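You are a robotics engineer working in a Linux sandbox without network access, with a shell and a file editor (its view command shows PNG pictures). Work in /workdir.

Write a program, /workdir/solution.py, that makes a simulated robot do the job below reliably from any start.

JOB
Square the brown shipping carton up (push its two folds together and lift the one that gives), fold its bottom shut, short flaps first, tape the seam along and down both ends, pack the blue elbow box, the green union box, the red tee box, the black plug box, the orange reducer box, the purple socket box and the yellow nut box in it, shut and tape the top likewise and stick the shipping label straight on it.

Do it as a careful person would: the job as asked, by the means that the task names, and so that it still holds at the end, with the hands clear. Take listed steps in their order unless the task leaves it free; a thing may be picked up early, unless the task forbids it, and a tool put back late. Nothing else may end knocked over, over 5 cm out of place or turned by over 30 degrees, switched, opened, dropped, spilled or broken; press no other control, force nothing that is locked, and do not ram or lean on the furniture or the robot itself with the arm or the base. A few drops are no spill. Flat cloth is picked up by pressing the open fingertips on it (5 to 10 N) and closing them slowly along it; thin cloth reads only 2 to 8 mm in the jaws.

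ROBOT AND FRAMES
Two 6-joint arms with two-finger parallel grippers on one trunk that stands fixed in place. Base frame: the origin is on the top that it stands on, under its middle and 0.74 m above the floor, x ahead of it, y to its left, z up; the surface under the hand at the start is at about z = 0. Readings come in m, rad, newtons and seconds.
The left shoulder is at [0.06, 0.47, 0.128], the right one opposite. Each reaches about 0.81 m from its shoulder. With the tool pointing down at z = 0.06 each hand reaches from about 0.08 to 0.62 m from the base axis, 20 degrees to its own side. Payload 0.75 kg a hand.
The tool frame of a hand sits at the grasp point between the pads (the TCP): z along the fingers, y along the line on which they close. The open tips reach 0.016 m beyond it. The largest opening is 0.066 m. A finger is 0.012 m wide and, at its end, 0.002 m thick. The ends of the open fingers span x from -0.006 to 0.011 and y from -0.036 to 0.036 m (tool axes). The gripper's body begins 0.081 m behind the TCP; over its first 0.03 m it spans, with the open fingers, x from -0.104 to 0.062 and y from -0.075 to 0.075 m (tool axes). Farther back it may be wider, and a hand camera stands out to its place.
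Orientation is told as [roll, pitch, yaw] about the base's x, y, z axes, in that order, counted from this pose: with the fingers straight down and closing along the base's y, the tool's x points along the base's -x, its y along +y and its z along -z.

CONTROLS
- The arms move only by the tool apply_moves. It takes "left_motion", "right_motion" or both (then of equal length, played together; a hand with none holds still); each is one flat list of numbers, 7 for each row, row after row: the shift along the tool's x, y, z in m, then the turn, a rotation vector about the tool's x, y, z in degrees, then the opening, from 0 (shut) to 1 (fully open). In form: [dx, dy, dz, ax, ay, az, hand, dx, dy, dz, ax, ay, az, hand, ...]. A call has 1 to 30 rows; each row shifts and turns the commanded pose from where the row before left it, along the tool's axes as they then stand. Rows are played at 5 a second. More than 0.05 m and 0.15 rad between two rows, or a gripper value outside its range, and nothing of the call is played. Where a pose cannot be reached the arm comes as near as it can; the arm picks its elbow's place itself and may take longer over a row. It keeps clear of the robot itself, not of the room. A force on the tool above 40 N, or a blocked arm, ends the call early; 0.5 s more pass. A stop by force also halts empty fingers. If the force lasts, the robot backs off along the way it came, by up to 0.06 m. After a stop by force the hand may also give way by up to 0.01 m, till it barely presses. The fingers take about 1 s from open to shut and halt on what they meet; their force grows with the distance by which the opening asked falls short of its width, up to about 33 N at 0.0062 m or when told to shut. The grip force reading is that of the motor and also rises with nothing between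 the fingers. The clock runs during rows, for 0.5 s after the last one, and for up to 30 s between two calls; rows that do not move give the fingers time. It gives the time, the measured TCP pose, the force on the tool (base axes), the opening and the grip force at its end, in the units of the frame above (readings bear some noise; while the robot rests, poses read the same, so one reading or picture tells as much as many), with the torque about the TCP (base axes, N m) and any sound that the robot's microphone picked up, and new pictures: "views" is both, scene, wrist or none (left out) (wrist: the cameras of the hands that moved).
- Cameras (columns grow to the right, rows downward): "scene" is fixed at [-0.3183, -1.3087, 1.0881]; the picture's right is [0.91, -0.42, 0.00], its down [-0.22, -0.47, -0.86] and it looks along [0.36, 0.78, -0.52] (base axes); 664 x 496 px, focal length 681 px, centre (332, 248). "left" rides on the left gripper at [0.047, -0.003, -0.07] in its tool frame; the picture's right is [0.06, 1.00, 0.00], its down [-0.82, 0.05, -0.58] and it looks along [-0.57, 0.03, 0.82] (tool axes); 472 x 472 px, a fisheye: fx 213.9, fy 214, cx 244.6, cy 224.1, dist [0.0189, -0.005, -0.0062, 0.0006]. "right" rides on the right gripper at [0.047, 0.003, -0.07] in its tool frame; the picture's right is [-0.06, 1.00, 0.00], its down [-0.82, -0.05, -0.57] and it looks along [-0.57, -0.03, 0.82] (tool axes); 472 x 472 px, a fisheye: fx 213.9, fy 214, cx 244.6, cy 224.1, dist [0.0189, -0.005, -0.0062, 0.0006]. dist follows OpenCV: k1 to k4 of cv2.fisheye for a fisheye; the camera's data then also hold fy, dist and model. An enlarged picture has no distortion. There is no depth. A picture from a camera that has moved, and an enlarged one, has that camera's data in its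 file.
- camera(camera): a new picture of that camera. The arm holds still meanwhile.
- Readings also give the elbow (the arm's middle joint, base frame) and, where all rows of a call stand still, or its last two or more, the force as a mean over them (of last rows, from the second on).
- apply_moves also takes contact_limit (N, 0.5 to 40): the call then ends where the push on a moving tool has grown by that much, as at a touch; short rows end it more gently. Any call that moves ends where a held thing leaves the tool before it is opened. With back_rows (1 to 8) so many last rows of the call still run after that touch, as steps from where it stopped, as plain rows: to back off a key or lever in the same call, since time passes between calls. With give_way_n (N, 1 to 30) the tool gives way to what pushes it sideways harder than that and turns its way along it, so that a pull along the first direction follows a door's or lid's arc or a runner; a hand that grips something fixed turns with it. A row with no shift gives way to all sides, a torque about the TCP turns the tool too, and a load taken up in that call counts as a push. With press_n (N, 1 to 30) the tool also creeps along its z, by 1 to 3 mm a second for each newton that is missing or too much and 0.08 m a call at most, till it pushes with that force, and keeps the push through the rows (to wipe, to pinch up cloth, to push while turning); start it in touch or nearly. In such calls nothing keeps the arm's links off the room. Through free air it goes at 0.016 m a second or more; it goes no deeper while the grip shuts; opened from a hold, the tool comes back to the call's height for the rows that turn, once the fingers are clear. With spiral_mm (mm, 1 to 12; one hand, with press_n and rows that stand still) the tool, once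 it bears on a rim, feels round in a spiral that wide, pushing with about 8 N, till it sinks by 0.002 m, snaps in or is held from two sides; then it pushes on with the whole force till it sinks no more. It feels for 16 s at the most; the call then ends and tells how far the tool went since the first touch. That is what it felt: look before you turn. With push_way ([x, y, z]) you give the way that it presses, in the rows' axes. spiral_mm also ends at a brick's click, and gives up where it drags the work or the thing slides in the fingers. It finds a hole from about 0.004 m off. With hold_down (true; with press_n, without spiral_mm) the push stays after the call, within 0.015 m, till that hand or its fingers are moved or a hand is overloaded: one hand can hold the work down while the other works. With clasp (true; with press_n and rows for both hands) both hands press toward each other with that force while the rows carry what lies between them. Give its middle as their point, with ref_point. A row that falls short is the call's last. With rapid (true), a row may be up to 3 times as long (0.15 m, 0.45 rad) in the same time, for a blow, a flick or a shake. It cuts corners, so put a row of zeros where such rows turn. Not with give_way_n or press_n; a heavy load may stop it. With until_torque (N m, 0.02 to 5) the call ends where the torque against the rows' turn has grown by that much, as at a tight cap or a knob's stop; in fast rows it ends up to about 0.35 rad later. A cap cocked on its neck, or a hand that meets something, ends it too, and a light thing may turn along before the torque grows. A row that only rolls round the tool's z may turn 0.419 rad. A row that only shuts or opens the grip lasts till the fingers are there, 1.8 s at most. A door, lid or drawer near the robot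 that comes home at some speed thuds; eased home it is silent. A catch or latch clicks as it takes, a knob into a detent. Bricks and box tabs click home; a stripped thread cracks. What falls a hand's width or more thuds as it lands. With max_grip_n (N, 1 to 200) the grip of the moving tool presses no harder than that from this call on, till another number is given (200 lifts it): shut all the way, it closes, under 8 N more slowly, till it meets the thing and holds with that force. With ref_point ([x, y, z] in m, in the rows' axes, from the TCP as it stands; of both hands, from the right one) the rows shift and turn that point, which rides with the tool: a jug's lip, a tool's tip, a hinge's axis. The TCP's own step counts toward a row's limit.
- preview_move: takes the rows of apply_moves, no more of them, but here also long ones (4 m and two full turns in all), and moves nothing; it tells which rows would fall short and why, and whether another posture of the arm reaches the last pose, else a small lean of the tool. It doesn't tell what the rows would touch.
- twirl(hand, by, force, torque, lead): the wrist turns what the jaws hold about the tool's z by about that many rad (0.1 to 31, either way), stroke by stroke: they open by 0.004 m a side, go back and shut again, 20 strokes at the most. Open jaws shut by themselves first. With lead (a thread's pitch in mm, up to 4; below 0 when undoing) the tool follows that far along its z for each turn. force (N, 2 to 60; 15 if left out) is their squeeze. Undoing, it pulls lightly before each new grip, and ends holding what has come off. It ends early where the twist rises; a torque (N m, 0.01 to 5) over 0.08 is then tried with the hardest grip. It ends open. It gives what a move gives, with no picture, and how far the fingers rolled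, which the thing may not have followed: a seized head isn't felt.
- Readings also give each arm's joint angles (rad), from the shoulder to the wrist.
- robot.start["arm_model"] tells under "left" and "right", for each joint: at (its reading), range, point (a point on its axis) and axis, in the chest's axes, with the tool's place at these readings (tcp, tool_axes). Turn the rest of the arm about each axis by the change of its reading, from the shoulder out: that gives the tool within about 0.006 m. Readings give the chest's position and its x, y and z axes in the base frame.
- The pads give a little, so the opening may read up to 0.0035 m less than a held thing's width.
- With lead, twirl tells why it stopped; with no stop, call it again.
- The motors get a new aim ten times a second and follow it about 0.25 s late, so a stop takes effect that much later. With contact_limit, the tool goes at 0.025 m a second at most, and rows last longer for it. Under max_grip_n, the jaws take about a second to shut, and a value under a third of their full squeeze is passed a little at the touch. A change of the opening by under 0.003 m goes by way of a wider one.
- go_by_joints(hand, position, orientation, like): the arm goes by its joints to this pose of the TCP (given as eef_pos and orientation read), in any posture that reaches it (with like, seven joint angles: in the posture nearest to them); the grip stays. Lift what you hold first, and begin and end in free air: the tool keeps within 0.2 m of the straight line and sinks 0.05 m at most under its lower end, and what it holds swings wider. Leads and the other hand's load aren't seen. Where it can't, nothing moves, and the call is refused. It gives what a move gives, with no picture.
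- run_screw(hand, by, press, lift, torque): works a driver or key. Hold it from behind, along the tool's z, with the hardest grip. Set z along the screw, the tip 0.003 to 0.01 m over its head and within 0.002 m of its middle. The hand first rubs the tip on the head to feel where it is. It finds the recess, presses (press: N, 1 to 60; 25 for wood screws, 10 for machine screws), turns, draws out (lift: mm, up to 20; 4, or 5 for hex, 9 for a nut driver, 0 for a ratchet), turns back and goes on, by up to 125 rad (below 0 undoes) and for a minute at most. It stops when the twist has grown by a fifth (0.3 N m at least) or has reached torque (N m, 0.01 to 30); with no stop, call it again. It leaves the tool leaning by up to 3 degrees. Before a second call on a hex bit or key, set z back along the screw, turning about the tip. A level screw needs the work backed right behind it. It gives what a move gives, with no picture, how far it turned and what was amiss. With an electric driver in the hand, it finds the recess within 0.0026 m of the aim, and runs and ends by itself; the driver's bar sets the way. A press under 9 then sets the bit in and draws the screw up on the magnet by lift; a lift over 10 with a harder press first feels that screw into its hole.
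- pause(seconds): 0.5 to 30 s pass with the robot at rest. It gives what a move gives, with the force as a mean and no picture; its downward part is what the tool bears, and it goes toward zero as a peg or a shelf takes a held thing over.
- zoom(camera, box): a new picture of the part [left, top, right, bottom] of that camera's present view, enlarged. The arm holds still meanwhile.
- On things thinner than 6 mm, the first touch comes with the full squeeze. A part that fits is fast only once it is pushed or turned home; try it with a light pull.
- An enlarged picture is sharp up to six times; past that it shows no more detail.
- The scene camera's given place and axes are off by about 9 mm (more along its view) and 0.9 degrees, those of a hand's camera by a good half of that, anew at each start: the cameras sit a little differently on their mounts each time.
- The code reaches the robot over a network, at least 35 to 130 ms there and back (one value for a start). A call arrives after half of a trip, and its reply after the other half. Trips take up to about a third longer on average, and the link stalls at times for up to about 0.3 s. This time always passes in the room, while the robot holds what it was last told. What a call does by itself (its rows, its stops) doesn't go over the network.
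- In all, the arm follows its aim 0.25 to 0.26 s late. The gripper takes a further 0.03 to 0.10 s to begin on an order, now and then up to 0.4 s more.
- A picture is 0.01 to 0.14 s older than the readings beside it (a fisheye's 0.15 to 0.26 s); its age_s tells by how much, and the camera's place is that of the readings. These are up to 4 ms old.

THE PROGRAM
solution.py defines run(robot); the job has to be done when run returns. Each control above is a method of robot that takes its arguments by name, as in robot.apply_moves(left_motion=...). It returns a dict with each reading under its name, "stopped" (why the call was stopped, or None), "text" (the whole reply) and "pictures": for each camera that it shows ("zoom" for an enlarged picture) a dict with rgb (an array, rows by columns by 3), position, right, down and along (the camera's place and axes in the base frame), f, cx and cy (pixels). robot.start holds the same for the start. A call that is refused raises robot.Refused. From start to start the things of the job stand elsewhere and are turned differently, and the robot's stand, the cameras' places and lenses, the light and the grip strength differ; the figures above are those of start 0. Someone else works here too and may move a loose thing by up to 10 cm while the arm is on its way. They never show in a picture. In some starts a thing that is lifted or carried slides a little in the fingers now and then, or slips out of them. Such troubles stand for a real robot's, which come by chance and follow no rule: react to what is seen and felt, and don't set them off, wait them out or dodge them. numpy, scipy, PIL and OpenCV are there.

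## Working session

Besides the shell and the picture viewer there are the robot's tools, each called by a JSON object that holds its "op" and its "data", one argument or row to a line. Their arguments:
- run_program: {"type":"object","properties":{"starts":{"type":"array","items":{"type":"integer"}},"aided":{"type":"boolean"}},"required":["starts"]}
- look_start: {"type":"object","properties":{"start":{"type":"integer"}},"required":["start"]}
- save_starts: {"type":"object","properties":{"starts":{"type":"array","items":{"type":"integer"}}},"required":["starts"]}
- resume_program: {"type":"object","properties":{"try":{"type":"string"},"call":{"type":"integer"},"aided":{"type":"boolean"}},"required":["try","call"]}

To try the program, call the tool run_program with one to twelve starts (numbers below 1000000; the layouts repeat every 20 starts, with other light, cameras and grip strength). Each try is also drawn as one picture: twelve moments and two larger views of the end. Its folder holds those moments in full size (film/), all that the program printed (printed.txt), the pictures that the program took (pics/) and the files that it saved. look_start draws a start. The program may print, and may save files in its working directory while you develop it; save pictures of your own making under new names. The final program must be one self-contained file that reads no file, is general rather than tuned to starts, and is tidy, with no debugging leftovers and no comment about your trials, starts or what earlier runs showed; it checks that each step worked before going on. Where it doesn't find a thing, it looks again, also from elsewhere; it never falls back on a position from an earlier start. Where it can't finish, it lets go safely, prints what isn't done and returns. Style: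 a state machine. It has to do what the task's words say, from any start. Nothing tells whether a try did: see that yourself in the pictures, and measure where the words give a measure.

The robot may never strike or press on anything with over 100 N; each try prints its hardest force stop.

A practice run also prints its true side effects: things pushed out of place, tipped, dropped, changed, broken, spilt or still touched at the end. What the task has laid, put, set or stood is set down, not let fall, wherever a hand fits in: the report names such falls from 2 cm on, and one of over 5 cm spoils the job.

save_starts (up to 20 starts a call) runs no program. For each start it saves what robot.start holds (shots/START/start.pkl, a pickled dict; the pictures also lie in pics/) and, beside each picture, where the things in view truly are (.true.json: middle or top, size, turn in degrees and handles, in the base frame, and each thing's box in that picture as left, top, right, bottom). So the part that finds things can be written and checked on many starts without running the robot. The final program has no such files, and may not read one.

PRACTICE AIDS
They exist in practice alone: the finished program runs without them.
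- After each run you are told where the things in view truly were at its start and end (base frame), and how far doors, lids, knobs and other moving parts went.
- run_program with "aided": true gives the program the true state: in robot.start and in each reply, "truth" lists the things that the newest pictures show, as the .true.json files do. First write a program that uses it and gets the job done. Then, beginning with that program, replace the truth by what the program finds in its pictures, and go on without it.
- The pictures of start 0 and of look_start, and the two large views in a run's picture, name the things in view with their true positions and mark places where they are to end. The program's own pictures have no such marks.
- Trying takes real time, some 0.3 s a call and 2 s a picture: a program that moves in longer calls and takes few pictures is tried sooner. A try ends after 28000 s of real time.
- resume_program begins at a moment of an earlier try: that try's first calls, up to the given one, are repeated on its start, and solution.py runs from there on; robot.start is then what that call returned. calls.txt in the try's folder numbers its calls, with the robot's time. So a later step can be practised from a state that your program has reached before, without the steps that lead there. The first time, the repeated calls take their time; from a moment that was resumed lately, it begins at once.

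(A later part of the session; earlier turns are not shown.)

```bash
cd /workdir; cat src/j_boxes.py src/k_squaring.py src/y_job.py
```

```text
# ---------------------------------------------------------------- carrying the small boxes

IN_HAND = np.array([0.003, 0.002, 0.003, 3 * DEG, 3 * DEG, 3 * DEG])
SET_DOWN = np.array([0.003, 0.003, 0.0005, 4 * DEG, 0.002, 0.002])
OFF_CENTRE, FINGER_ROOM = 0.008, 0.092


def plot(centre, yaw, length, width):
    """A rectangle of the bench, as a tall placed solid."""
    return cuboid(length, width, 1.0, ""), turn(2, yaw), np.asarray(centre[:3]) * FLAT


def rim(length, width, z, count=14):
    """Points round a level rectangle."""
    corners = np.array(rectangle(-length / 2, length / 2, -width / 2, width / 2, z))
    return np.vstack([np.linspace(a, b, count, endpoint=False) for a, b in zip(corners, np.roll(corners, -1, axis=0))])


def gaps_to(points, solids):
    """Distance of each point from the nearest of the placed solids' bounding boxes (negative inside)."""
    least = np.inf
    for solid, R, p in solids:
        outside = np.abs((np.atleast_2d(points) - p) @ R) - solid.half
        least = np.minimum(least, np.linalg.norm(np.maximum(outside, 0), axis=1) + np.minimum(outside.max(axis=1), 0))
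    return least


def stance(R):
    """For a box with axes R: which axis is upright, which is the shorter level one, and the axes set exactly level."""
    upright = int(np.abs(R[2]).argmax())
    up = R[:, upright] * np.sign(R[2, upright])
    tilt = cross(up, Z)
    return upright, 1 if upright == 2 else 2, rot(unit(tilt) * np.arcsin(norm(tilt))) @ R


class Carrying(Surveying):
    def holding(self, name, p, R, opening=0.0):
        """The pose of the hand that brings the thing it holds to a place."""
        state = self.belief[name]
        tool_R = R @ attitude(state).T
        return Pose(p - tool_R @ state[:3], tool_R, opening)

    def box_grip(self, name, side, lean, opening):
        p, R = self.belief.pose(name)
        upright, narrow, level = stance(R)
        down = frame(-Z, side * level[:, narrow])
        tool_R = down @ turn(1, lean * DEG)
        point = p + (BOX_SIZE[upright] / 2 - 0.002 - abs(lean) * 0.0002) * Z - OFF_CENTRE * down[:, 0]
        return {"hover": [Pose(point - 0.075 * tool_R[:, 2], tool_R, opening)],
                "down": [Pose(point - 0.03 * tool_R[:, 2], tool_R, opening), Pose(point, tool_R, opening)],
                "lift": [Pose(point + 0.085 * Z, tool_R, 0.0)]}

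    def box_grips(self, leans):
        return [(abs(lean) / 40 + 30 * (FULL_OPENING - opening), side, lean, opening)
                for side in (1, -1) for lean in leans for opening in (FULL_OPENING, 0.056)]

    def can_grip_upright(self, name):
        options = self.options(lambda _, *variant: self.box_grip(name, *variant), {"left": self.box_grips([0])})
        rated = self.arms.rate("left", options["left"], Room(self.arms, "left", touch=[name], other=False))
        return bool(rated) and rated[0].score > 0.1

    def pick_box(self, name, leans=(0,), hand="left"):
        arms, belief = self.arms, self.belief
        if name in self.eyes.unsure:
            self.inspect(name, [hand])
        script = self.prepare(name, lambda _, *variant: self.box_grip(name, *variant), {hand: self.box_grips(leans)})
        size = BOX_SIZE[stance(belief.pose(name)[1])[1]]
        script.run("down", step=0.015, slack=0.007)
        arms.grip(**{hand: 0.0})
        if not size - 0.007 < arms.width(hand) < size + 0.003:
            arms.grip(**{hand: FULL_OPENING})
            self.eyes.unsure.add(name)
            self.eyes.tumbled.add(name)
            raise Trouble(f"the {name} box was missed")
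        arms.hold(name, hand, IN_HAND)
        script.run("lift", step=0.02)
        self.check_held(name)

    def check_held(self, name):
        """See how a thing sits in the fingers now."""
        self.belief.loosen(name, IN_HAND * [1, 0.2, 1, 0.3, 0.3, 3])
        self.eyes.study([self.eyes.look(self.belief.holder[name])])

    def box_placing(self, name, spot, R):
        """Stages that set the held box down with its middle over a spot, turned as R."""
        hand = self.belief.holder[name]
        place = self.holding(name, spot + (BOX_SIZE[stance(R)[0]] / 2 + 0.002) * Z, R)
        opened = min(FULL_OPENING, self.arms.width(hand) + 0.013)
        return {"hover": [Pose(place.p + 0.085 * Z, place.R, 0.0)],
                "down": [Pose(place.p + 0.02 * Z, place.R, 0.0), place],
                "open": [Pose(place.p, place.R, opened)] * 2,
                "leave": [Pose(place.p + 0.085 * Z, place.R, opened)]}

    def free_spots(self, name, needed):
        """Places (x, y, azimuth) for a box, off the needed plots and with room for the fingers; snug ones come first."""
        belief = self.belief
        places = np.array(list(itertools.product(np.arange(0.04, 0.58, 0.015), np.arange(0.1, 0.545, 0.015), range(0, 180, 30))))
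        reach = np.linalg.norm(places[:, :2] - SHOULDER["left"][:2], axis=1)
        places, reach = (values[(reach > 0.2) & (reach < 0.52)] for values in (places, reach))
        others = [n for n in belief.things() if n in THINGS and n != name]
        solids = belief.solids(others) + FIXTURES
        for other in set(others) & set(BOXES):
            p, R = belief.pose(other)
            needed = needed + [plot(p, azimuth_of(R[:, stance(R)[1]]) * DEG, FINGER_ROOM, 0.03)]

        def room(points, solids):
            spread = points @ turn(2, places[:, 2] * DEG).transpose(0, 2, 1) + (places * FLAT)[:, None]
            return gaps_to(spread.reshape(-1, 3), solids).reshape(len(places), -1).min(axis=1)

        gap = np.minimum(room(rim(*BOX_SIZE[:2], 0.02, 3), solids + needed), room(rim(0.03, FINGER_ROOM, 0.02, 3), solids))
        moved = np.linalg.norm(places[:, :2] - belief.pose(name)[0][:2], axis=1)
        cost = 0.2 * moved + 2 * np.abs(gap - 0.012) + 2 * np.maximum(np.abs(reach - 0.35) - 0.1, 0)
        return [places[i] for i in np.argsort(cost) if gap[i] > 0.007]

    def park_box(self, name, needed):
        """Set the held box down on the bench, where it is out of the way and easy to take up again."""
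        hand = self.belief.holder[name]
        _, narrow, level = stance(self.belief.pose(name)[1])
        level = turn(2, (90 - azimuth_of(level[:, narrow])) * DEG) @ level

        def maker(_, place, turned):
            return self.box_placing(name, place * FLAT, turn(2, (place[2] + turned) * DEG) @ level)

        places = self.free_spots(name, needed)[:400]
        for first in range(0, len(places), 20):
            variants = {hand: [(0.01 * k, place, turned) for k, place in enumerate(places[first:first + 20]) for turned in (0, 180)]}
            try:
                choices = self.arms.choose(self.options(maker, variants), other=False)
            except Trouble:
                continue
            self.go(choices)
            self.check_held(name)
            script = self.script(maker, {hand: choices[hand].option[2]})
            script.run("down", step=0.015)
            self.set_free(name)
            script.run("open", "leave", step=0.025)
            self.eyes.study([self.eyes.look(hand)])
            return
        raise Trouble(f"there is no room for the {name} box")

    def set_free(self, name, floor=0.0):
        """The held box will now rest level on the floor under it."""
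        self.belief.let_go(name, SET_DOWN)
        p, R = self.belief.pose(name)
        upright, _, level = stance(R)
        self.belief.set(name, as_state(p * FLAT + (floor + BOX_SIZE[upright] / 2) * Z, level @ turn(1, 1e-3)), SET_DOWN)

    def box_gap(self, name, plots):
        p, R = self.belief.pose(name)
        return gaps_to(p + MODELS[name].solids[0].corners @ R.T, plots).min()

    def clear_boxes(self, needed):
        """Carry away every box that lies on the needed plots."""
        for _ in range(2 * len(BOXES)):
            name = self.belief.held_by("left")
            if name is None:
                loose = [n for n in BOXES if n not in self.packed]
                in_the_way = [n for n in loose if self.box_gap(n, needed) < 0.002]
                if not in_the_way:
                    return
                name = max(in_the_way, key=lambda n: self.belief[n][1])
                self.pick_box(name, leans=(0, 20, -20, 40, -40))
            self.park_box(name, needed)
        raise Trouble("the bench does not get clear")


# ---------------------------------------------------------------- squaring the carton up

FLAT_LENGTH, FLAT_DEPTH = LENGTH + WIDTH, 2 * ON_FLAPS
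WORK_PLACE = np.array([0.3, 0.0, -50.0])
RAISED, OVERFOLD = 80, 49


def placed(points, place):
    """Points of the carton's frame, for a place (x, y, azimuth in degrees)."""
    return points @ turn(2, place[2] * DEG).T + [place[0], place[1], 0]


def place_of(state):
    return np.array([state[0], state[1], state[3] / DEG])


def carton_noise(shift=0.0, yaw=0.0, skew=0.0, upper=(0, 0, 0, 0), tilt=0.0, lift=0.0):
    return np.r_[shift, shift, lift, np.array([yaw, tilt, tilt, skew, *upper]) * DEG]


class Squaring(Carrying):
    def obstacles(self):
        return self.belief.solids([n for n in ("feeder", "leaflet", "gun") if n in self.belief
                                   and n not in self.belief.holder]) + FIXTURES

    def work_cost(self, place):
        """How badly a place suits the standing carton: it needs room all round, and for the gun at its far end."""
        gun_room = np.array([(s, w, z) for s, z in ((0.14, 0.06), (0.17, 0.06), (0.25, 0.14), (0.25, 0.24)) for w in (-0.03, 0.03)])
        gap = gaps_to(placed(np.vstack([rim(LENGTH + 0.02, WIDTH + 0.02, 0.03), gun_room]), place), self.obstacles()).min()
        return norm((place - WORK_PLACE) / [0.04, 0.07, 11]) + max(0, 0.03 - gap) / 0.012

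    def work_place(self):
        steps = itertools.product((0, -0.02, -0.04, 0.02), np.arange(-0.02, 0.13, 0.02), (0, 5, -5))
        return min((WORK_PLACE + step for step in steps), key=self.work_cost)

    def work_plots(self):
        place = self.work_place()
        return [plot(np.r_[place[:2], 0], (place[2] + turned) * DEG, 0.36, 0.2) for turned in (0, 45, 90, 135)]

    def flat_plots(self, place):
        """The bench that is needed for sliding the flat carton to a place and for the left hand beside it."""
        start = place_of(self.belief["carton"])
        stops = [start + t * (place - start) for t in (0.25, 0.6, 1)]
        plots = [plot(np.r_[stop[:2], 0], stop[2] * DEG, FLAT_LENGTH + 0.012, FLAT_DEPTH + 0.012) for stop in stops]
        return plots + [plot(placed(-(FLAT_LENGTH / 2 + 0.06) * X, place), place[2] * DEG, 0.13, 0.05)]

    def flat_place(self):
        """Where the flat carton is best opened: near where it lies, with room for both hands at its folds."""
        belief, obstacles = self.belief, self.obstacles()
        start, outline = place_of(belief["carton"]), rim(FLAT_LENGTH, FLAT_DEPTH, 0.008)
        boxes = np.array([belief.pose(name)[0] for name in BOXES])
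        now = gaps_to(placed(outline, start), obstacles).min()
        ranked = []
        for place in [start, *map(np.array, itertools.product((0.27, 0.3, 0.33), np.arange(0, 0.25, 0.02), range(-110, -69, 10)))]:
            gaps = [gaps_to(placed(outline, start + t * (place - start)), obstacles).min() for t in (0.2, 0.5, 1)]
            beside = gaps_to(placed(np.array([[FLAT_LENGTH / 2 + 0.08, 0, 0.05]]), place), obstacles)[0]
            if min(gaps) > min(now, 0.008) - 0.002 and gaps[2] > 0.012 and beside > 0.03:
                moved = norm((place - start) / [0.2, 0.2, 50])
                ranked.append((moved + 0.5 * (moved > 0) + 0.25 * (gaps_to(boxes, self.flat_plots(place)) < 0.03).sum(), place))
        best = None
        for cost, place in sorted(ranked, key=lambda r: r[0])[:120]:
            if best is not None and cost > best[0]:
                break
            state = lying_carton(place, place[2] * DEG, FOLDED_FLAT)
            try:
                scores = [c.score for c in self.arms.choose(self.options(lambda h, *v: self.squaring(h, *v, state), self.FLIPS),
                                                            ("carton", *BOXES)).values()]
                state = lying_carton(placed(-WIDTH / 2 * X, place), place[2] * DEG, 85 * DEG)
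                scores += [c.score for c in self.arms.choose(self.options(lambda h, *v: self.standing_up(h, *v, state), self.PINCHES),
                                                             ("carton", *BOXES), other=False).values()]
            except Trouble:
                continue
            cost += 2.5 * max(0, 0.75 - min(scores))
            if best is None or cost < best[0]:
                best = cost, place
        if best is None:
            raise Trouble("there is no room to open the carton")
        return best[1]

    def sliding(self, hand, lean, roll, goal):
        start = place_of(self.belief["carton"])

        def at(t, z):
            place = start + t * (goal - start)
            R = turn(2, place[2] * DEG) @ turn(1, -lean * SIDE[hand] * DEG) @ turn(2, roll * DEG) @ FINGERS_DOWN
            return tip_pose(placed(np.array([-0.105 * SIDE[hand], 0, z]), place), R, 0.03)

        top = 2 * CARD + 0.001
        return {"hover": [at(0, 0.08)], "down": [at(0, 0.03), at(0, top)],
                "slide": [at(t, top) for t in (0.5, 1)], "leave": [at(1, 0.08)]}

    def slide_flat(self, goal):
        """Drag the flat carton with both hands' fingertips pressed on it."""
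        arms = self.arms
        variants = [(abs(lean - 15) / 100, lean, roll, goal) for lean in (15, 0, 25) for roll in (0, 180, 90, -90)]
        script = self.prepare("carton", self.sliding, dict.fromkeys(HANDS, variants))
        script.run("down")
        self.bear_down(HANDS, 0.0035)
        sunk = {h: arms.pose(h).p[2] - script.stages[h]["down"][-1].p[2] for h in HANDS}
        state = self.belief["carton"]
        way = norm(goal[:2] - state[:2])
        self.belief.loosen("carton", carton_noise(0.005 + 0.1 * way, 3))
        state[[0, 1, 3]] = goal * [1, 1, DEG]
        arms.follow(step=0.01, **{h: [pose._replace(p=pose.p + sunk[h] * Z) for pose in script.stages[h]["slide"]] for h in HANDS})
        script.run("leave", step=0.025)
        self.inspect("carton")

    def make_room(self):
        """Carry boxes aside and slide the flat carton to where both of its folds can be reached."""
        goal = self.flat_place()
        for _ in range(3):
            self.clear_boxes(self.flat_plots(goal) + self.work_plots())
            if norm((place_of(self.belief["carton"]) - goal) / [0.015, 0.012, 5]) < 1:
                return
            self.slide_flat(goal)
        raise Trouble("the flat carton does not slide to its place")

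    FLIPS = dict.fromkeys(HANDS, [(0, False), (0, True)])

    def squaring(self, hand, flip, state=None, height=0.007, push=0.0, bench=0.0):
        """The left fingertips stand as a stop at one fold; the right ones push the other fold and lift it."""
        state = self.belief["carton"] if state is None else state
        u = heading(state[3] / DEG)
        left_fold = state[:3] * FLAT - (LENGTH + WIDTH * np.cos(state[SKEW])) / 2 * u + bench * Z
        pivot = left_fold + (LENGTH - 0.007) * u
        R = rolled(frame(heading(state[3] / DEG + 90 - 90 * SIDE[hand], 55), -u), flip)

        def at(origin, along, z):
            return tip_pose(origin + along * u + z * Z, R, 0.0)

        def arc(radius, angles):
            return [at(pivot, radius * np.cos(a * DEG), radius * np.sin(a * DEG)) for a in angles]

        if hand == "left":
            over = arc(LENGTH + 0.001, 180 - np.linspace(0, OVERFOLD, 9))
            return {"hover": [at(left_fold, -0.012, 0.07)], "down": [at(left_fold, -0.008, 0.02), at(left_fold, -0.008, 0.0)],
                    "push": [], "lift": [], "raise": [], "over": over[1:], "back": over[-2::-1],
                    "leave": [at(left_fold, -0.035, 0.07), at(left_fold, -0.03, 0.15)]}
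        fold = pivot + WIDTH * np.cos(state[SKEW]) * u
        upright = arc(0.143, [RAISED])[0]
        return {"hover": [at(fold, 0.025, 0.07)], "down": [at(fold, 0.025, 0.02), at(fold, 0.025, 0.0)],
                "push": [at(fold, 0.025, height), at(fold, -0.012 - push, height)],
                "lift": [at(fold, -d - push, height + z) for d, z in ((0.015, 0.015), (0.019, 0.03), (0.023, 0.045))],
                "raise": arc(0.143, (30, 45, 60, 70, RAISED)), "over": [], "back": [],
                "leave": [upright._replace(p=upright.p + 0.05 * u), upright._replace(p=upright.p + 0.06 * u + 0.04 * Z)]}

    def expect_lying(self, left_fold, skew, doubt):
        """The carton lies on its front wall, opened to about this angle."""
        belief = self.belief
        yaw = belief["carton"][3]

        def state(angle):
            return lying_carton(left_fold + (LENGTH + WIDTH * np.cos(angle * DEG)) / 2 * heading(yaw / DEG), yaw, angle * DEG)

        belief.set("carton", state(skew), np.r_[carton_noise(0.004, 2, 0.5, [0.5] * 4, 0.3, 0.001), np.full(4, 0.01)])
        belief.stretch("carton", (state(skew + doubt) - state(skew - doubt)) / 2)
        return state

    def square(self, attempt=0):
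        """Push the folds together, lift the one that gives, and bend the walls past square so that they stay."""
        arms, belief = self.arms, self.belief
        variants = self.prepare("carton", self.squaring, self.FLIPS).variants
        script = self.script(self.squaring, variants)
        script.run("down")
        self.bear_down(HANDS, 0.002)
        bench = {h: (arms.pose(h).p + arms.pose(h).R @ TIP_AT + arms.held_back(h))[2] for h in HANDS}
        height, push = (0.007, 0.009, 0.005, 0.008)[attempt % 4], 0.004 * min(attempt, 2)
        script = self.script(lambda h, flip: self.squaring(h, flip, None, height, push, bench[h]), variants)
        left_fold = (arms.pose("left").p + arms.pose("left").R @ TIP_AT) * FLAT
        script.run("push", "lift", step=0.005)
        lying = self.expect_lying(left_fold, 18, 5)
        self.glance("carton", ["right"], guesses=[lying(2), lying(9), lying(28)])
        if belief["carton"][SKEW] < 7 * DEG:
            arms.follow(step=0.008, right=script.stages["right"]["push"][::-1])
            self.expect_lying(left_fold, 2, 1)
            raise Trouble("the fold did not give")
        self.expect_lying(left_fold, RAISED, 10)
        script.run("raise", step=0.01)
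        for hold in (25, 1, 1):
            script.run("over")
            arms.pause(hold)
            script.run("back")
        script.run("leave", step=0.025)
        lying = self.expect_lying(left_fold, RAISED, 6)
        self.inspect("carton", guesses=[lying(angle) for angle in (2, 30, 50, 65)])
        if belief["carton"][SKEW] < 66 * DEG:
            raise Trouble("the carton did not stay square")

    PINCHES = {"left": [(abs(slant - 45) / 60, flip, slant) for flip in (False, True) for slant in (45, 55, 35)]}

    def standing_up(self, hand, flip, slant, state=None):
        """Pinch the uppermost of the near flaps and swing the carton up onto its far flaps."""
        state = self.belief["carton"] if state is None else state
        goal, skew = self.goal_place, state[SKEW]
        grip = np.array([WIDTH / 2 * np.cos(skew) - 0.025, WIDTH / 2 * np.sin(skew) + CARD / 2, LONG_HINGE + 0.044])
        foot = np.array([0, -state[2], -ON_FLAPS])
        first = state[:3] + attitude(state) @ foot
        last = placed(foot * FLAT, goal)

        def at(t, lift, opening, back=0.0):
            R = turn(2, state[3] + t * wrap(goal[2] * DEG - state[3])) @ turn(0, (1 - t) * np.pi / 2)
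            dip = 8 * DEG * max(0, 1 - 3 * t)
            fingers = np.array([np.cos(slant * DEG), -np.sin(dip), -np.sin(slant * DEG)])
            tool_R = R @ rolled(frame(fingers, Y), flip)
            return Pose(first + t * (last - first) + lift * Z + R @ (grip - foot) - back * tool_R[:, 2], tool_R, opening)

        return {"hover": [at(0, 0, 0.05, 0.085)], "in": [at(0, 0, 0.05)],
                "swing": [at(t, 0.02, 0.0) for t in np.arange(1, 10) / 9], "down": [at(1, -0.001, 0.0)],
                "open": [at(1, 0, 0.045)] * 2, "leave": [at(1, 0.03, 0.045, 0.07)]}

    def stand_up(self):
        arms, belief = self.arms, self.belief
        self.goal_place = self.work_place()
        self.rest("right")
        script = self.prepare("carton", self.standing_up, self.PINCHES, ignore=[("carton", i) for i in range(12)])
        script.run("in", step=0.02, slack=0.008)
        arms.grip(left=0.0)
        if not 0.001 < arms.width("left") < 0.007:
            arms.grip(left=0.05)
            raise Trouble("the flap was missed")
        lying = belief["carton"].copy()
        standing = np.r_[self.goal_place[:2], ON_FLAPS, self.goal_place[2] * DEG, 0, 0, lying[SKEW:]]
        belief.set("carton", standing, np.r_[carton_noise(0.008, 5, 4, [2] * 4, 0.3, 0.001), np.full(4, 0.02)])
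        self.eyes.doubts = [lying]
        script.run("swing", step=0.02)
        script.run("down", "open", "leave", step=0.015)
        self.inspect("carton")
        if abs(belief["carton"][4]) > 10 * DEG:
            raise Trouble("the carton does not stand")


# ---------------------------------------------------------------- the job

class Job(Squaring):
    """A state machine: each state does one step, checks it, and names the next state."""

    TRIES = 4

    def __init__(self, robot):
        super().__init__(robot)
        self.state, self.failures = "survey", collections.Counter()
        self.packed, self.goal_place = [], WORK_PLACE

    def do_survey(self):
        self.survey()
        return "make_room"

    def do_make_room(self):
        self.make_room()
        return "square"

    def do_square(self):
        self.square(self.failures["square"])
        return "stand_up"

    def do_stand_up(self):
        self.stand_up()
        return "done"

    def recover(self):
        """Get the hands clear after trouble, and doubt what they may have pushed."""
        for h in HANDS:
            if Room(self.arms, h).gaps(self.arms.posture(h))[0] < 0.02:
                self.withdraw(h)
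        if "carton" in self.belief:
            self.belief.loosen("carton", carton_noise(0.005, 3))

    def step(self):
        try:
            self.state = getattr(self, "do_" + self.state)()
        except (Trouble, self.robot.Refused) as trouble:
            self.failures[self.state] += 1
            print(f"{self.state}: {trouble}")
            self.recover()
            if self.failures[self.state] >= self.TRIES:
                print("Not done:", self.state)
                self.state = "done"

    def run(self):
        while self.state != "done":
            self.step()


def run(robot):
    Job(robot).run()
```

```bash
cd /workdir; cat src/z_dev.py; cat tmp/cfg.json; ls tmp dev runs | head -150
```

```text
# ================================================================ development hooks (not in the final program)
import json, os, pickle, re, time, traceback, copyreg
from scipy.optimize import least_squares
np.set_printoptions(precision=3, suppress=True, linewidth=250)
PRE = 'brown shipping carton'


class Spy:
    def __init__(s, robot):
        s.r = robot; s.start = robot.start; s.Refused = robot.Refused; s.truth = {}; s.base = 0; s.t = robot.start.get('time_s', 0); s.n = 0; s.note(robot.start); s.pics = 0
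    def note(s, r):
        for t in r.get('truth') or []: s.truth[t['name']] = dict(t, n=s.n)
        s.t = r.get('time_s', s.t)
    def __getattr__(s, k):
        f = getattr(s.r, k)
        def g(**a):
            s.n += 1
            try: r = f(**a)
            except s.Refused as e: say('REFUSED', k, str(e)[:200]); raise
            s.note(r); s.pics += k in ('camera', 'zoom')
            extra = [l for l in (r.get('text') or '').split('\n') if l and not l.startswith(('left', 'right', 'chest', 'time'))] if k not in ('camera', 'zoom') else []
            if r.get('stopped') or extra: say('   ', k, 'STOP' if r.get('stopped') else '', r.get('stopped') or '', ' / '.join(extra)[:260])
            return r
        return g


class D:
    spy = job = log = None; cfg = {}; looks = 0; start = 0


def say(*a):
    if D.log is None: return
    print('#%d t%.0f' % (D.spy.n, D.spy.t), *a, file=D.log, flush=True)


def mm(v): return (np.asarray(v) * 1000).round().astype(int)


def true_name(n):
    if n in BOXES: return next((k for k in D.spy.truth if k.startswith(n) and k.endswith('box')), None)
    return {'gun': 'red tape gun', 'feeder': 'label feeder', 'label': 'shipping label'}.get(n)


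def carton_truth(since):
    T = {n: t for n, t in D.spy.truth.items() if n.startswith(PRE) and t['n'] >= since}; a = None; fl = []
    for n, t in sorted(T.items()):
        if n.endswith('wall'): a = 180 - t['now'] if 'back' in n else t['now']
        if n.endswith('flap') and abs(t['now']) > 1.5: fl.append('%s%s%d' % (n[22], n.split()[4][0].upper(), round(t['now'])))
    c = T.get(PRE); w = {n.split()[3]: np.array(t['centre']) for n, t in T.items() if n.endswith('wall')}
    if c: w['front'] = np.array(c['centre'])
    mid = (w['front'] + w['back']) / 2 if 'front' in w and 'back' in w else (w['left'] + w['right']) / 2 if 'left' in w and 'right' in w else None
    return 'TRUE %s yaw%s tilt%s a%s %s' % (None if mid is None else mm(mid), c and c['yaw'], c and c['tilt'], a and round(a), ' '.join(fl))


def carton_text(b):
    c = b['carton']; return 'carton %s %s sk%.0f up%s' % (mm(c[:3]), (c[3:6] / DEG).round().astype(int), c[6] / DEG, (c[7:11] / DEG).round().astype(int))


def draw(view, match, path):
    im = np.clip(view.rgb * 205, 0, 255).astype('u1'); k = 0
    for o in getattr(match, 'outlines', []):
        n = len(o.point)
        if o.view is view:
            for u, a, c in zip(view.pixels(o.point), match.matched[k:k + n], match.counted[k:k + n]):
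                cv2.circle(im, tuple((u * 16).astype(int)), 17, (0, 255, 0) if a else (255, 0, 0) if c else (255, 0, 255), -1, cv2.LINE_AA, 4)
        k += n
    cv2.putText(im, os.path.basename(path)[:-4], (4, 16), 0, 0.55, (255, 255, 0), 2)
    cv2.imwrite(path, im[..., ::-1], [cv2.IMWRITE_JPEG_QUALITY, 88])


def wrap_method(cls, name, after=None, before=None):
    f = getattr(cls, name)
    def g(self, *a, **k):
        ctx = before(self, *a, **k) if before else None
        r = f(self, *a, **k)
        if after: after(self, r, ctx, *a, **k)
        return r
    setattr(cls, name, g)


def before_study(e, views, *a, **k):
    D.looks += 1
    if D.cfg.get('save', 1):
        os.makedirs('looks', exist_ok=True)
        pickle.dump((e.belief.__dict__, [(v.camera, v.packed, v.balls, v.white) for v in views], a, k, (e.tumbled, e.unsure, e.doubts), D.spy.truth), open('looks/%03d.pkl' % D.spy.n, 'wb'))
    return time.process_time()


def after_study(e, m, t0, views, *a, **k):
    b = e.belief; since = D.spy.n - len(views) + 1; out = []
    for n in b.things():
        s, g = m.tally(n)
        if s >= 8 or g >= 8:
            t = D.spy.truth.get(true_name(n)); err = ''
            if t and t['n'] >= since and n != 'feeder':
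                d = b.pose(n)[0] - t['centre']
                if norm(d) > 0.012 or n in b.holder: err = str(mm(d)).replace(' ', ',').replace(',,', ',').replace(',,', ',')
            if err or g < 0.7 * s or n == 'carton': out.append('%s %d/%d%s' % (n[:3] if n in THINGS else n[0] + 'f', g, s, err))
    say('look', ''.join(v.camera[0] for v in views), '%.1fs' % (time.process_time() - t0), ' '.join(out), 'UNSURE %s' % sorted(e.unsure) if e.unsure else '')
    if m.tally('carton')[0] > 40 and D.job.state not in ('survey', 'pack') and len(views) > 1: say('     ', carton_text(b), '|', carton_truth(since))
    if D.cfg.get('save', 1):
        for v in views: draw(v, m, 'looks/%03d_%s.jpg' % (D.spy.n, v.camera[0]))


def after_view(e, v, ctx, camera, picture):
    v.packed = dict(picture, rgb=cv2.imencode('.png', picture['rgb'], [cv2.IMWRITE_PNG_COMPRESSION, 1])[1])


def after_follow(a, r, ctx, *args, **k):
    hs = [h for h in HANDS if h in k]
    say('  ', getattr(D, 'stage', ''), ' '.join('%s%s w%.0f' % (h[0], mm(a.held_back(h)), a.width(h) * 1000) for h in hs), carton_truth(D.spy.n) if D.cfg.get('truth') else '')


def script_run(self, *names, _run=Script.run, **k):
    for n in names:
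        D.stage = n; _run(self, n, **k); D.stage = ''
        if n in D.cfg.get('snap', ()): snap(n)


def snap(tag, camera='scene', at=None, radius=0.22):
    e = D.job.eyes; v = e.close_up(D.job.belief.pose('carton')[0] + 0.03 * Z if at is None else at, radius, camera); os.makedirs('looks', exist_ok=True)
    draw(v, None, 'looks/%03d_%s.jpg' % (D.spy.n, tag.replace(' ', '_'))); say('      snap', tag, carton_truth(D.spy.n))


def job_step(self, _step=Job.step):
    say('=====', self.state, 'cpu %.0f pics %d real %.0f' % (time.process_time(), D.spy.pics, time.time() - D.t0))
    if self.state in D.cfg.get('stop', ()): self.state = 'done'; return
    _step(self)
    checkpoint(self)


def checkpoint(job):
    own = lambda o: {k: v for k, v in o.__dict__.items() if k not in ('robot', 'belief', 'arms', 'eyes', 'whole', 'keep_out')}
    whole = {c: (v.packed, v.white) for c, v in job.eyes.whole.items()}
    pickle.dump((D.spy.n, D.spy.t, own(job), own(job.arms), own(job.eyes), job.belief.__dict__, whole), open('ck_%03d_%s.pkl' % (D.spy.n, job.state), 'wb'))


def unpack(p): return dict(p, rgb=cv2.imdecode(p['rgb'], 1))


def run(robot):
    m = re.search(r'start(\d+)', os.getcwd()); D.start = int(m.group(1)) if m else getattr(robot, 'number', 0); D.t0 = time.time()
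    D.cfg = json.load(open('/workdir/tmp/cfg.json')); D.log = open('log.txt', 'w'); D.spy = spy = Spy(robot)
    if not hasattr(D, 'wrapped'):
        D.wrapped = 1
        if type(robot).__name__ != 'Mock': wrap_method(Eyes, 'study', after_study, before_study); wrap_method(Eyes, 'view', after_view)
        wrap_method(Eyes, 'seek', lambda e, r, c, n, v: r and say('   found', n, mm(e.belief[n][:3]), (e.belief[n][3:6] / DEG).round()))
        wrap_method(Arms, 'follow', after_follow)
        wrap_method(Handwork, 'go', before=lambda j, ch: say('  go', ' '.join('%s %.2f %s q%s' % (h[0], c.score, str([np.round(x, 2).tolist() if isinstance(x, (float, np.ndarray)) else x for x in c.option[2]]) if len(c.option) > 2 else '', c.start.round(1)) for h, c in ch.items())))
        wrap_method(Job, 'recover', before=lambda j: say('TROUBLE', ' < '.join('%s:%d' % (f.name, f.lineno) for f in traceback.extract_tb(__import__('sys').exc_info()[2])[::-1] if f.name not in ('g', 'step')), '::', __import__('sys').exc_info()[1]))
        Script.run = script_run; Job.step = job_step
        exec(open('/workdir/dev/extra.py').read(), globals())
    resumed = robot.start.get('time_s', 1) > 0
    if resumed:
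        spy.n, spy.t, j, a, e, b, whole = pickle.load(open('/workdir/tmp/resume_%d.pkl' % D.start, 'rb')); spy.start = a['reply']
    D.job = job = Job(spy)
    if resumed:
        job.__dict__.update(j); job.arms.__dict__.update(a); job.eyes.__dict__.update(e); job.belief.__dict__.update(b); job.failures.clear()
        for c, (p, w) in whole.items():
            v = job.eyes.whole[c] = View(unpack(p), c, job.belief, np.zeros((0, 4)), w); v.packed = p
            if c != 'scene': v.in_tool = CAMERA_AXES[c]
        job.state = D.cfg.get('state', job.state)
    try: job.run()
    except Exception as x: say('CRASH', repr(x)[:200], ' < '.join('%s:%s:%d' % (os.path.basename(f.filename)[:3], f.name, f.lineno) for f in traceback.extract_tb(x.__traceback__)[::-1])); print('CRASH', repr(x)[:200])
    say('END cpu %.0f pics %d real %.0f' % (time.process_time(), spy.pics, time.time() - D.t0), dict(job.failures))
{"truth":1,"snap":["lift"]}
dev:
a1.py
a2.py
a3.py
base.py
cartlib.py
coll.py
dims.py
e1.py
e10.py
e11.py
e12.py
e13.py
e14.py
e15.py
e16.py
e17.py
e18.py
e19.py
e2.py
e20.py
e21.py
e22.py
e23.py
e24.py
e25.py
e26.py
e27.py
e28.py
e29.py
e3.py
e30.py
e4.py
e5.py
e6.py
e7.py
e8.py
e9.py
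extra.py
gunlib.py
ident.py
l.sh
lib.py
mock.py
mock2.py
mock_extra.py
mont.py
pnp.py
top.py
v.sh

runs:
002_start2
003_start2
004_start4
005_start12
005_start14
005_start7
006_start4
007_start4
008_start4
009_start4
010_start4
011_start6
012_start6
013_start6
014_start6
015_start6
016_start6
017_start6
018_start4
019_start4
020_start4
021_start4
022_start4
023_start4
024_start4
025_start4
026_start4
027_start4
028_start4
029_start4
030_start4
031_start4
032_start4
033_start4
034_start4
035_start4
036_start4
037_start4
038_start4
039_start4
040_start4
041_start4
042_start4
043_start4
044_start4
045_start4
046_start4
047_start4
048_start4
049_start4
050_start4
051_start4
052_start4
053_start4
054_start4
055_start4
056_start4
057_start4
058_start1
058_start12
058_start4
058_start7

tmp:
cfg.json
l.txt
log.txt
m1.png
m2.png
mock
pnp.pkl
t.py
t2.py
t3.py
```

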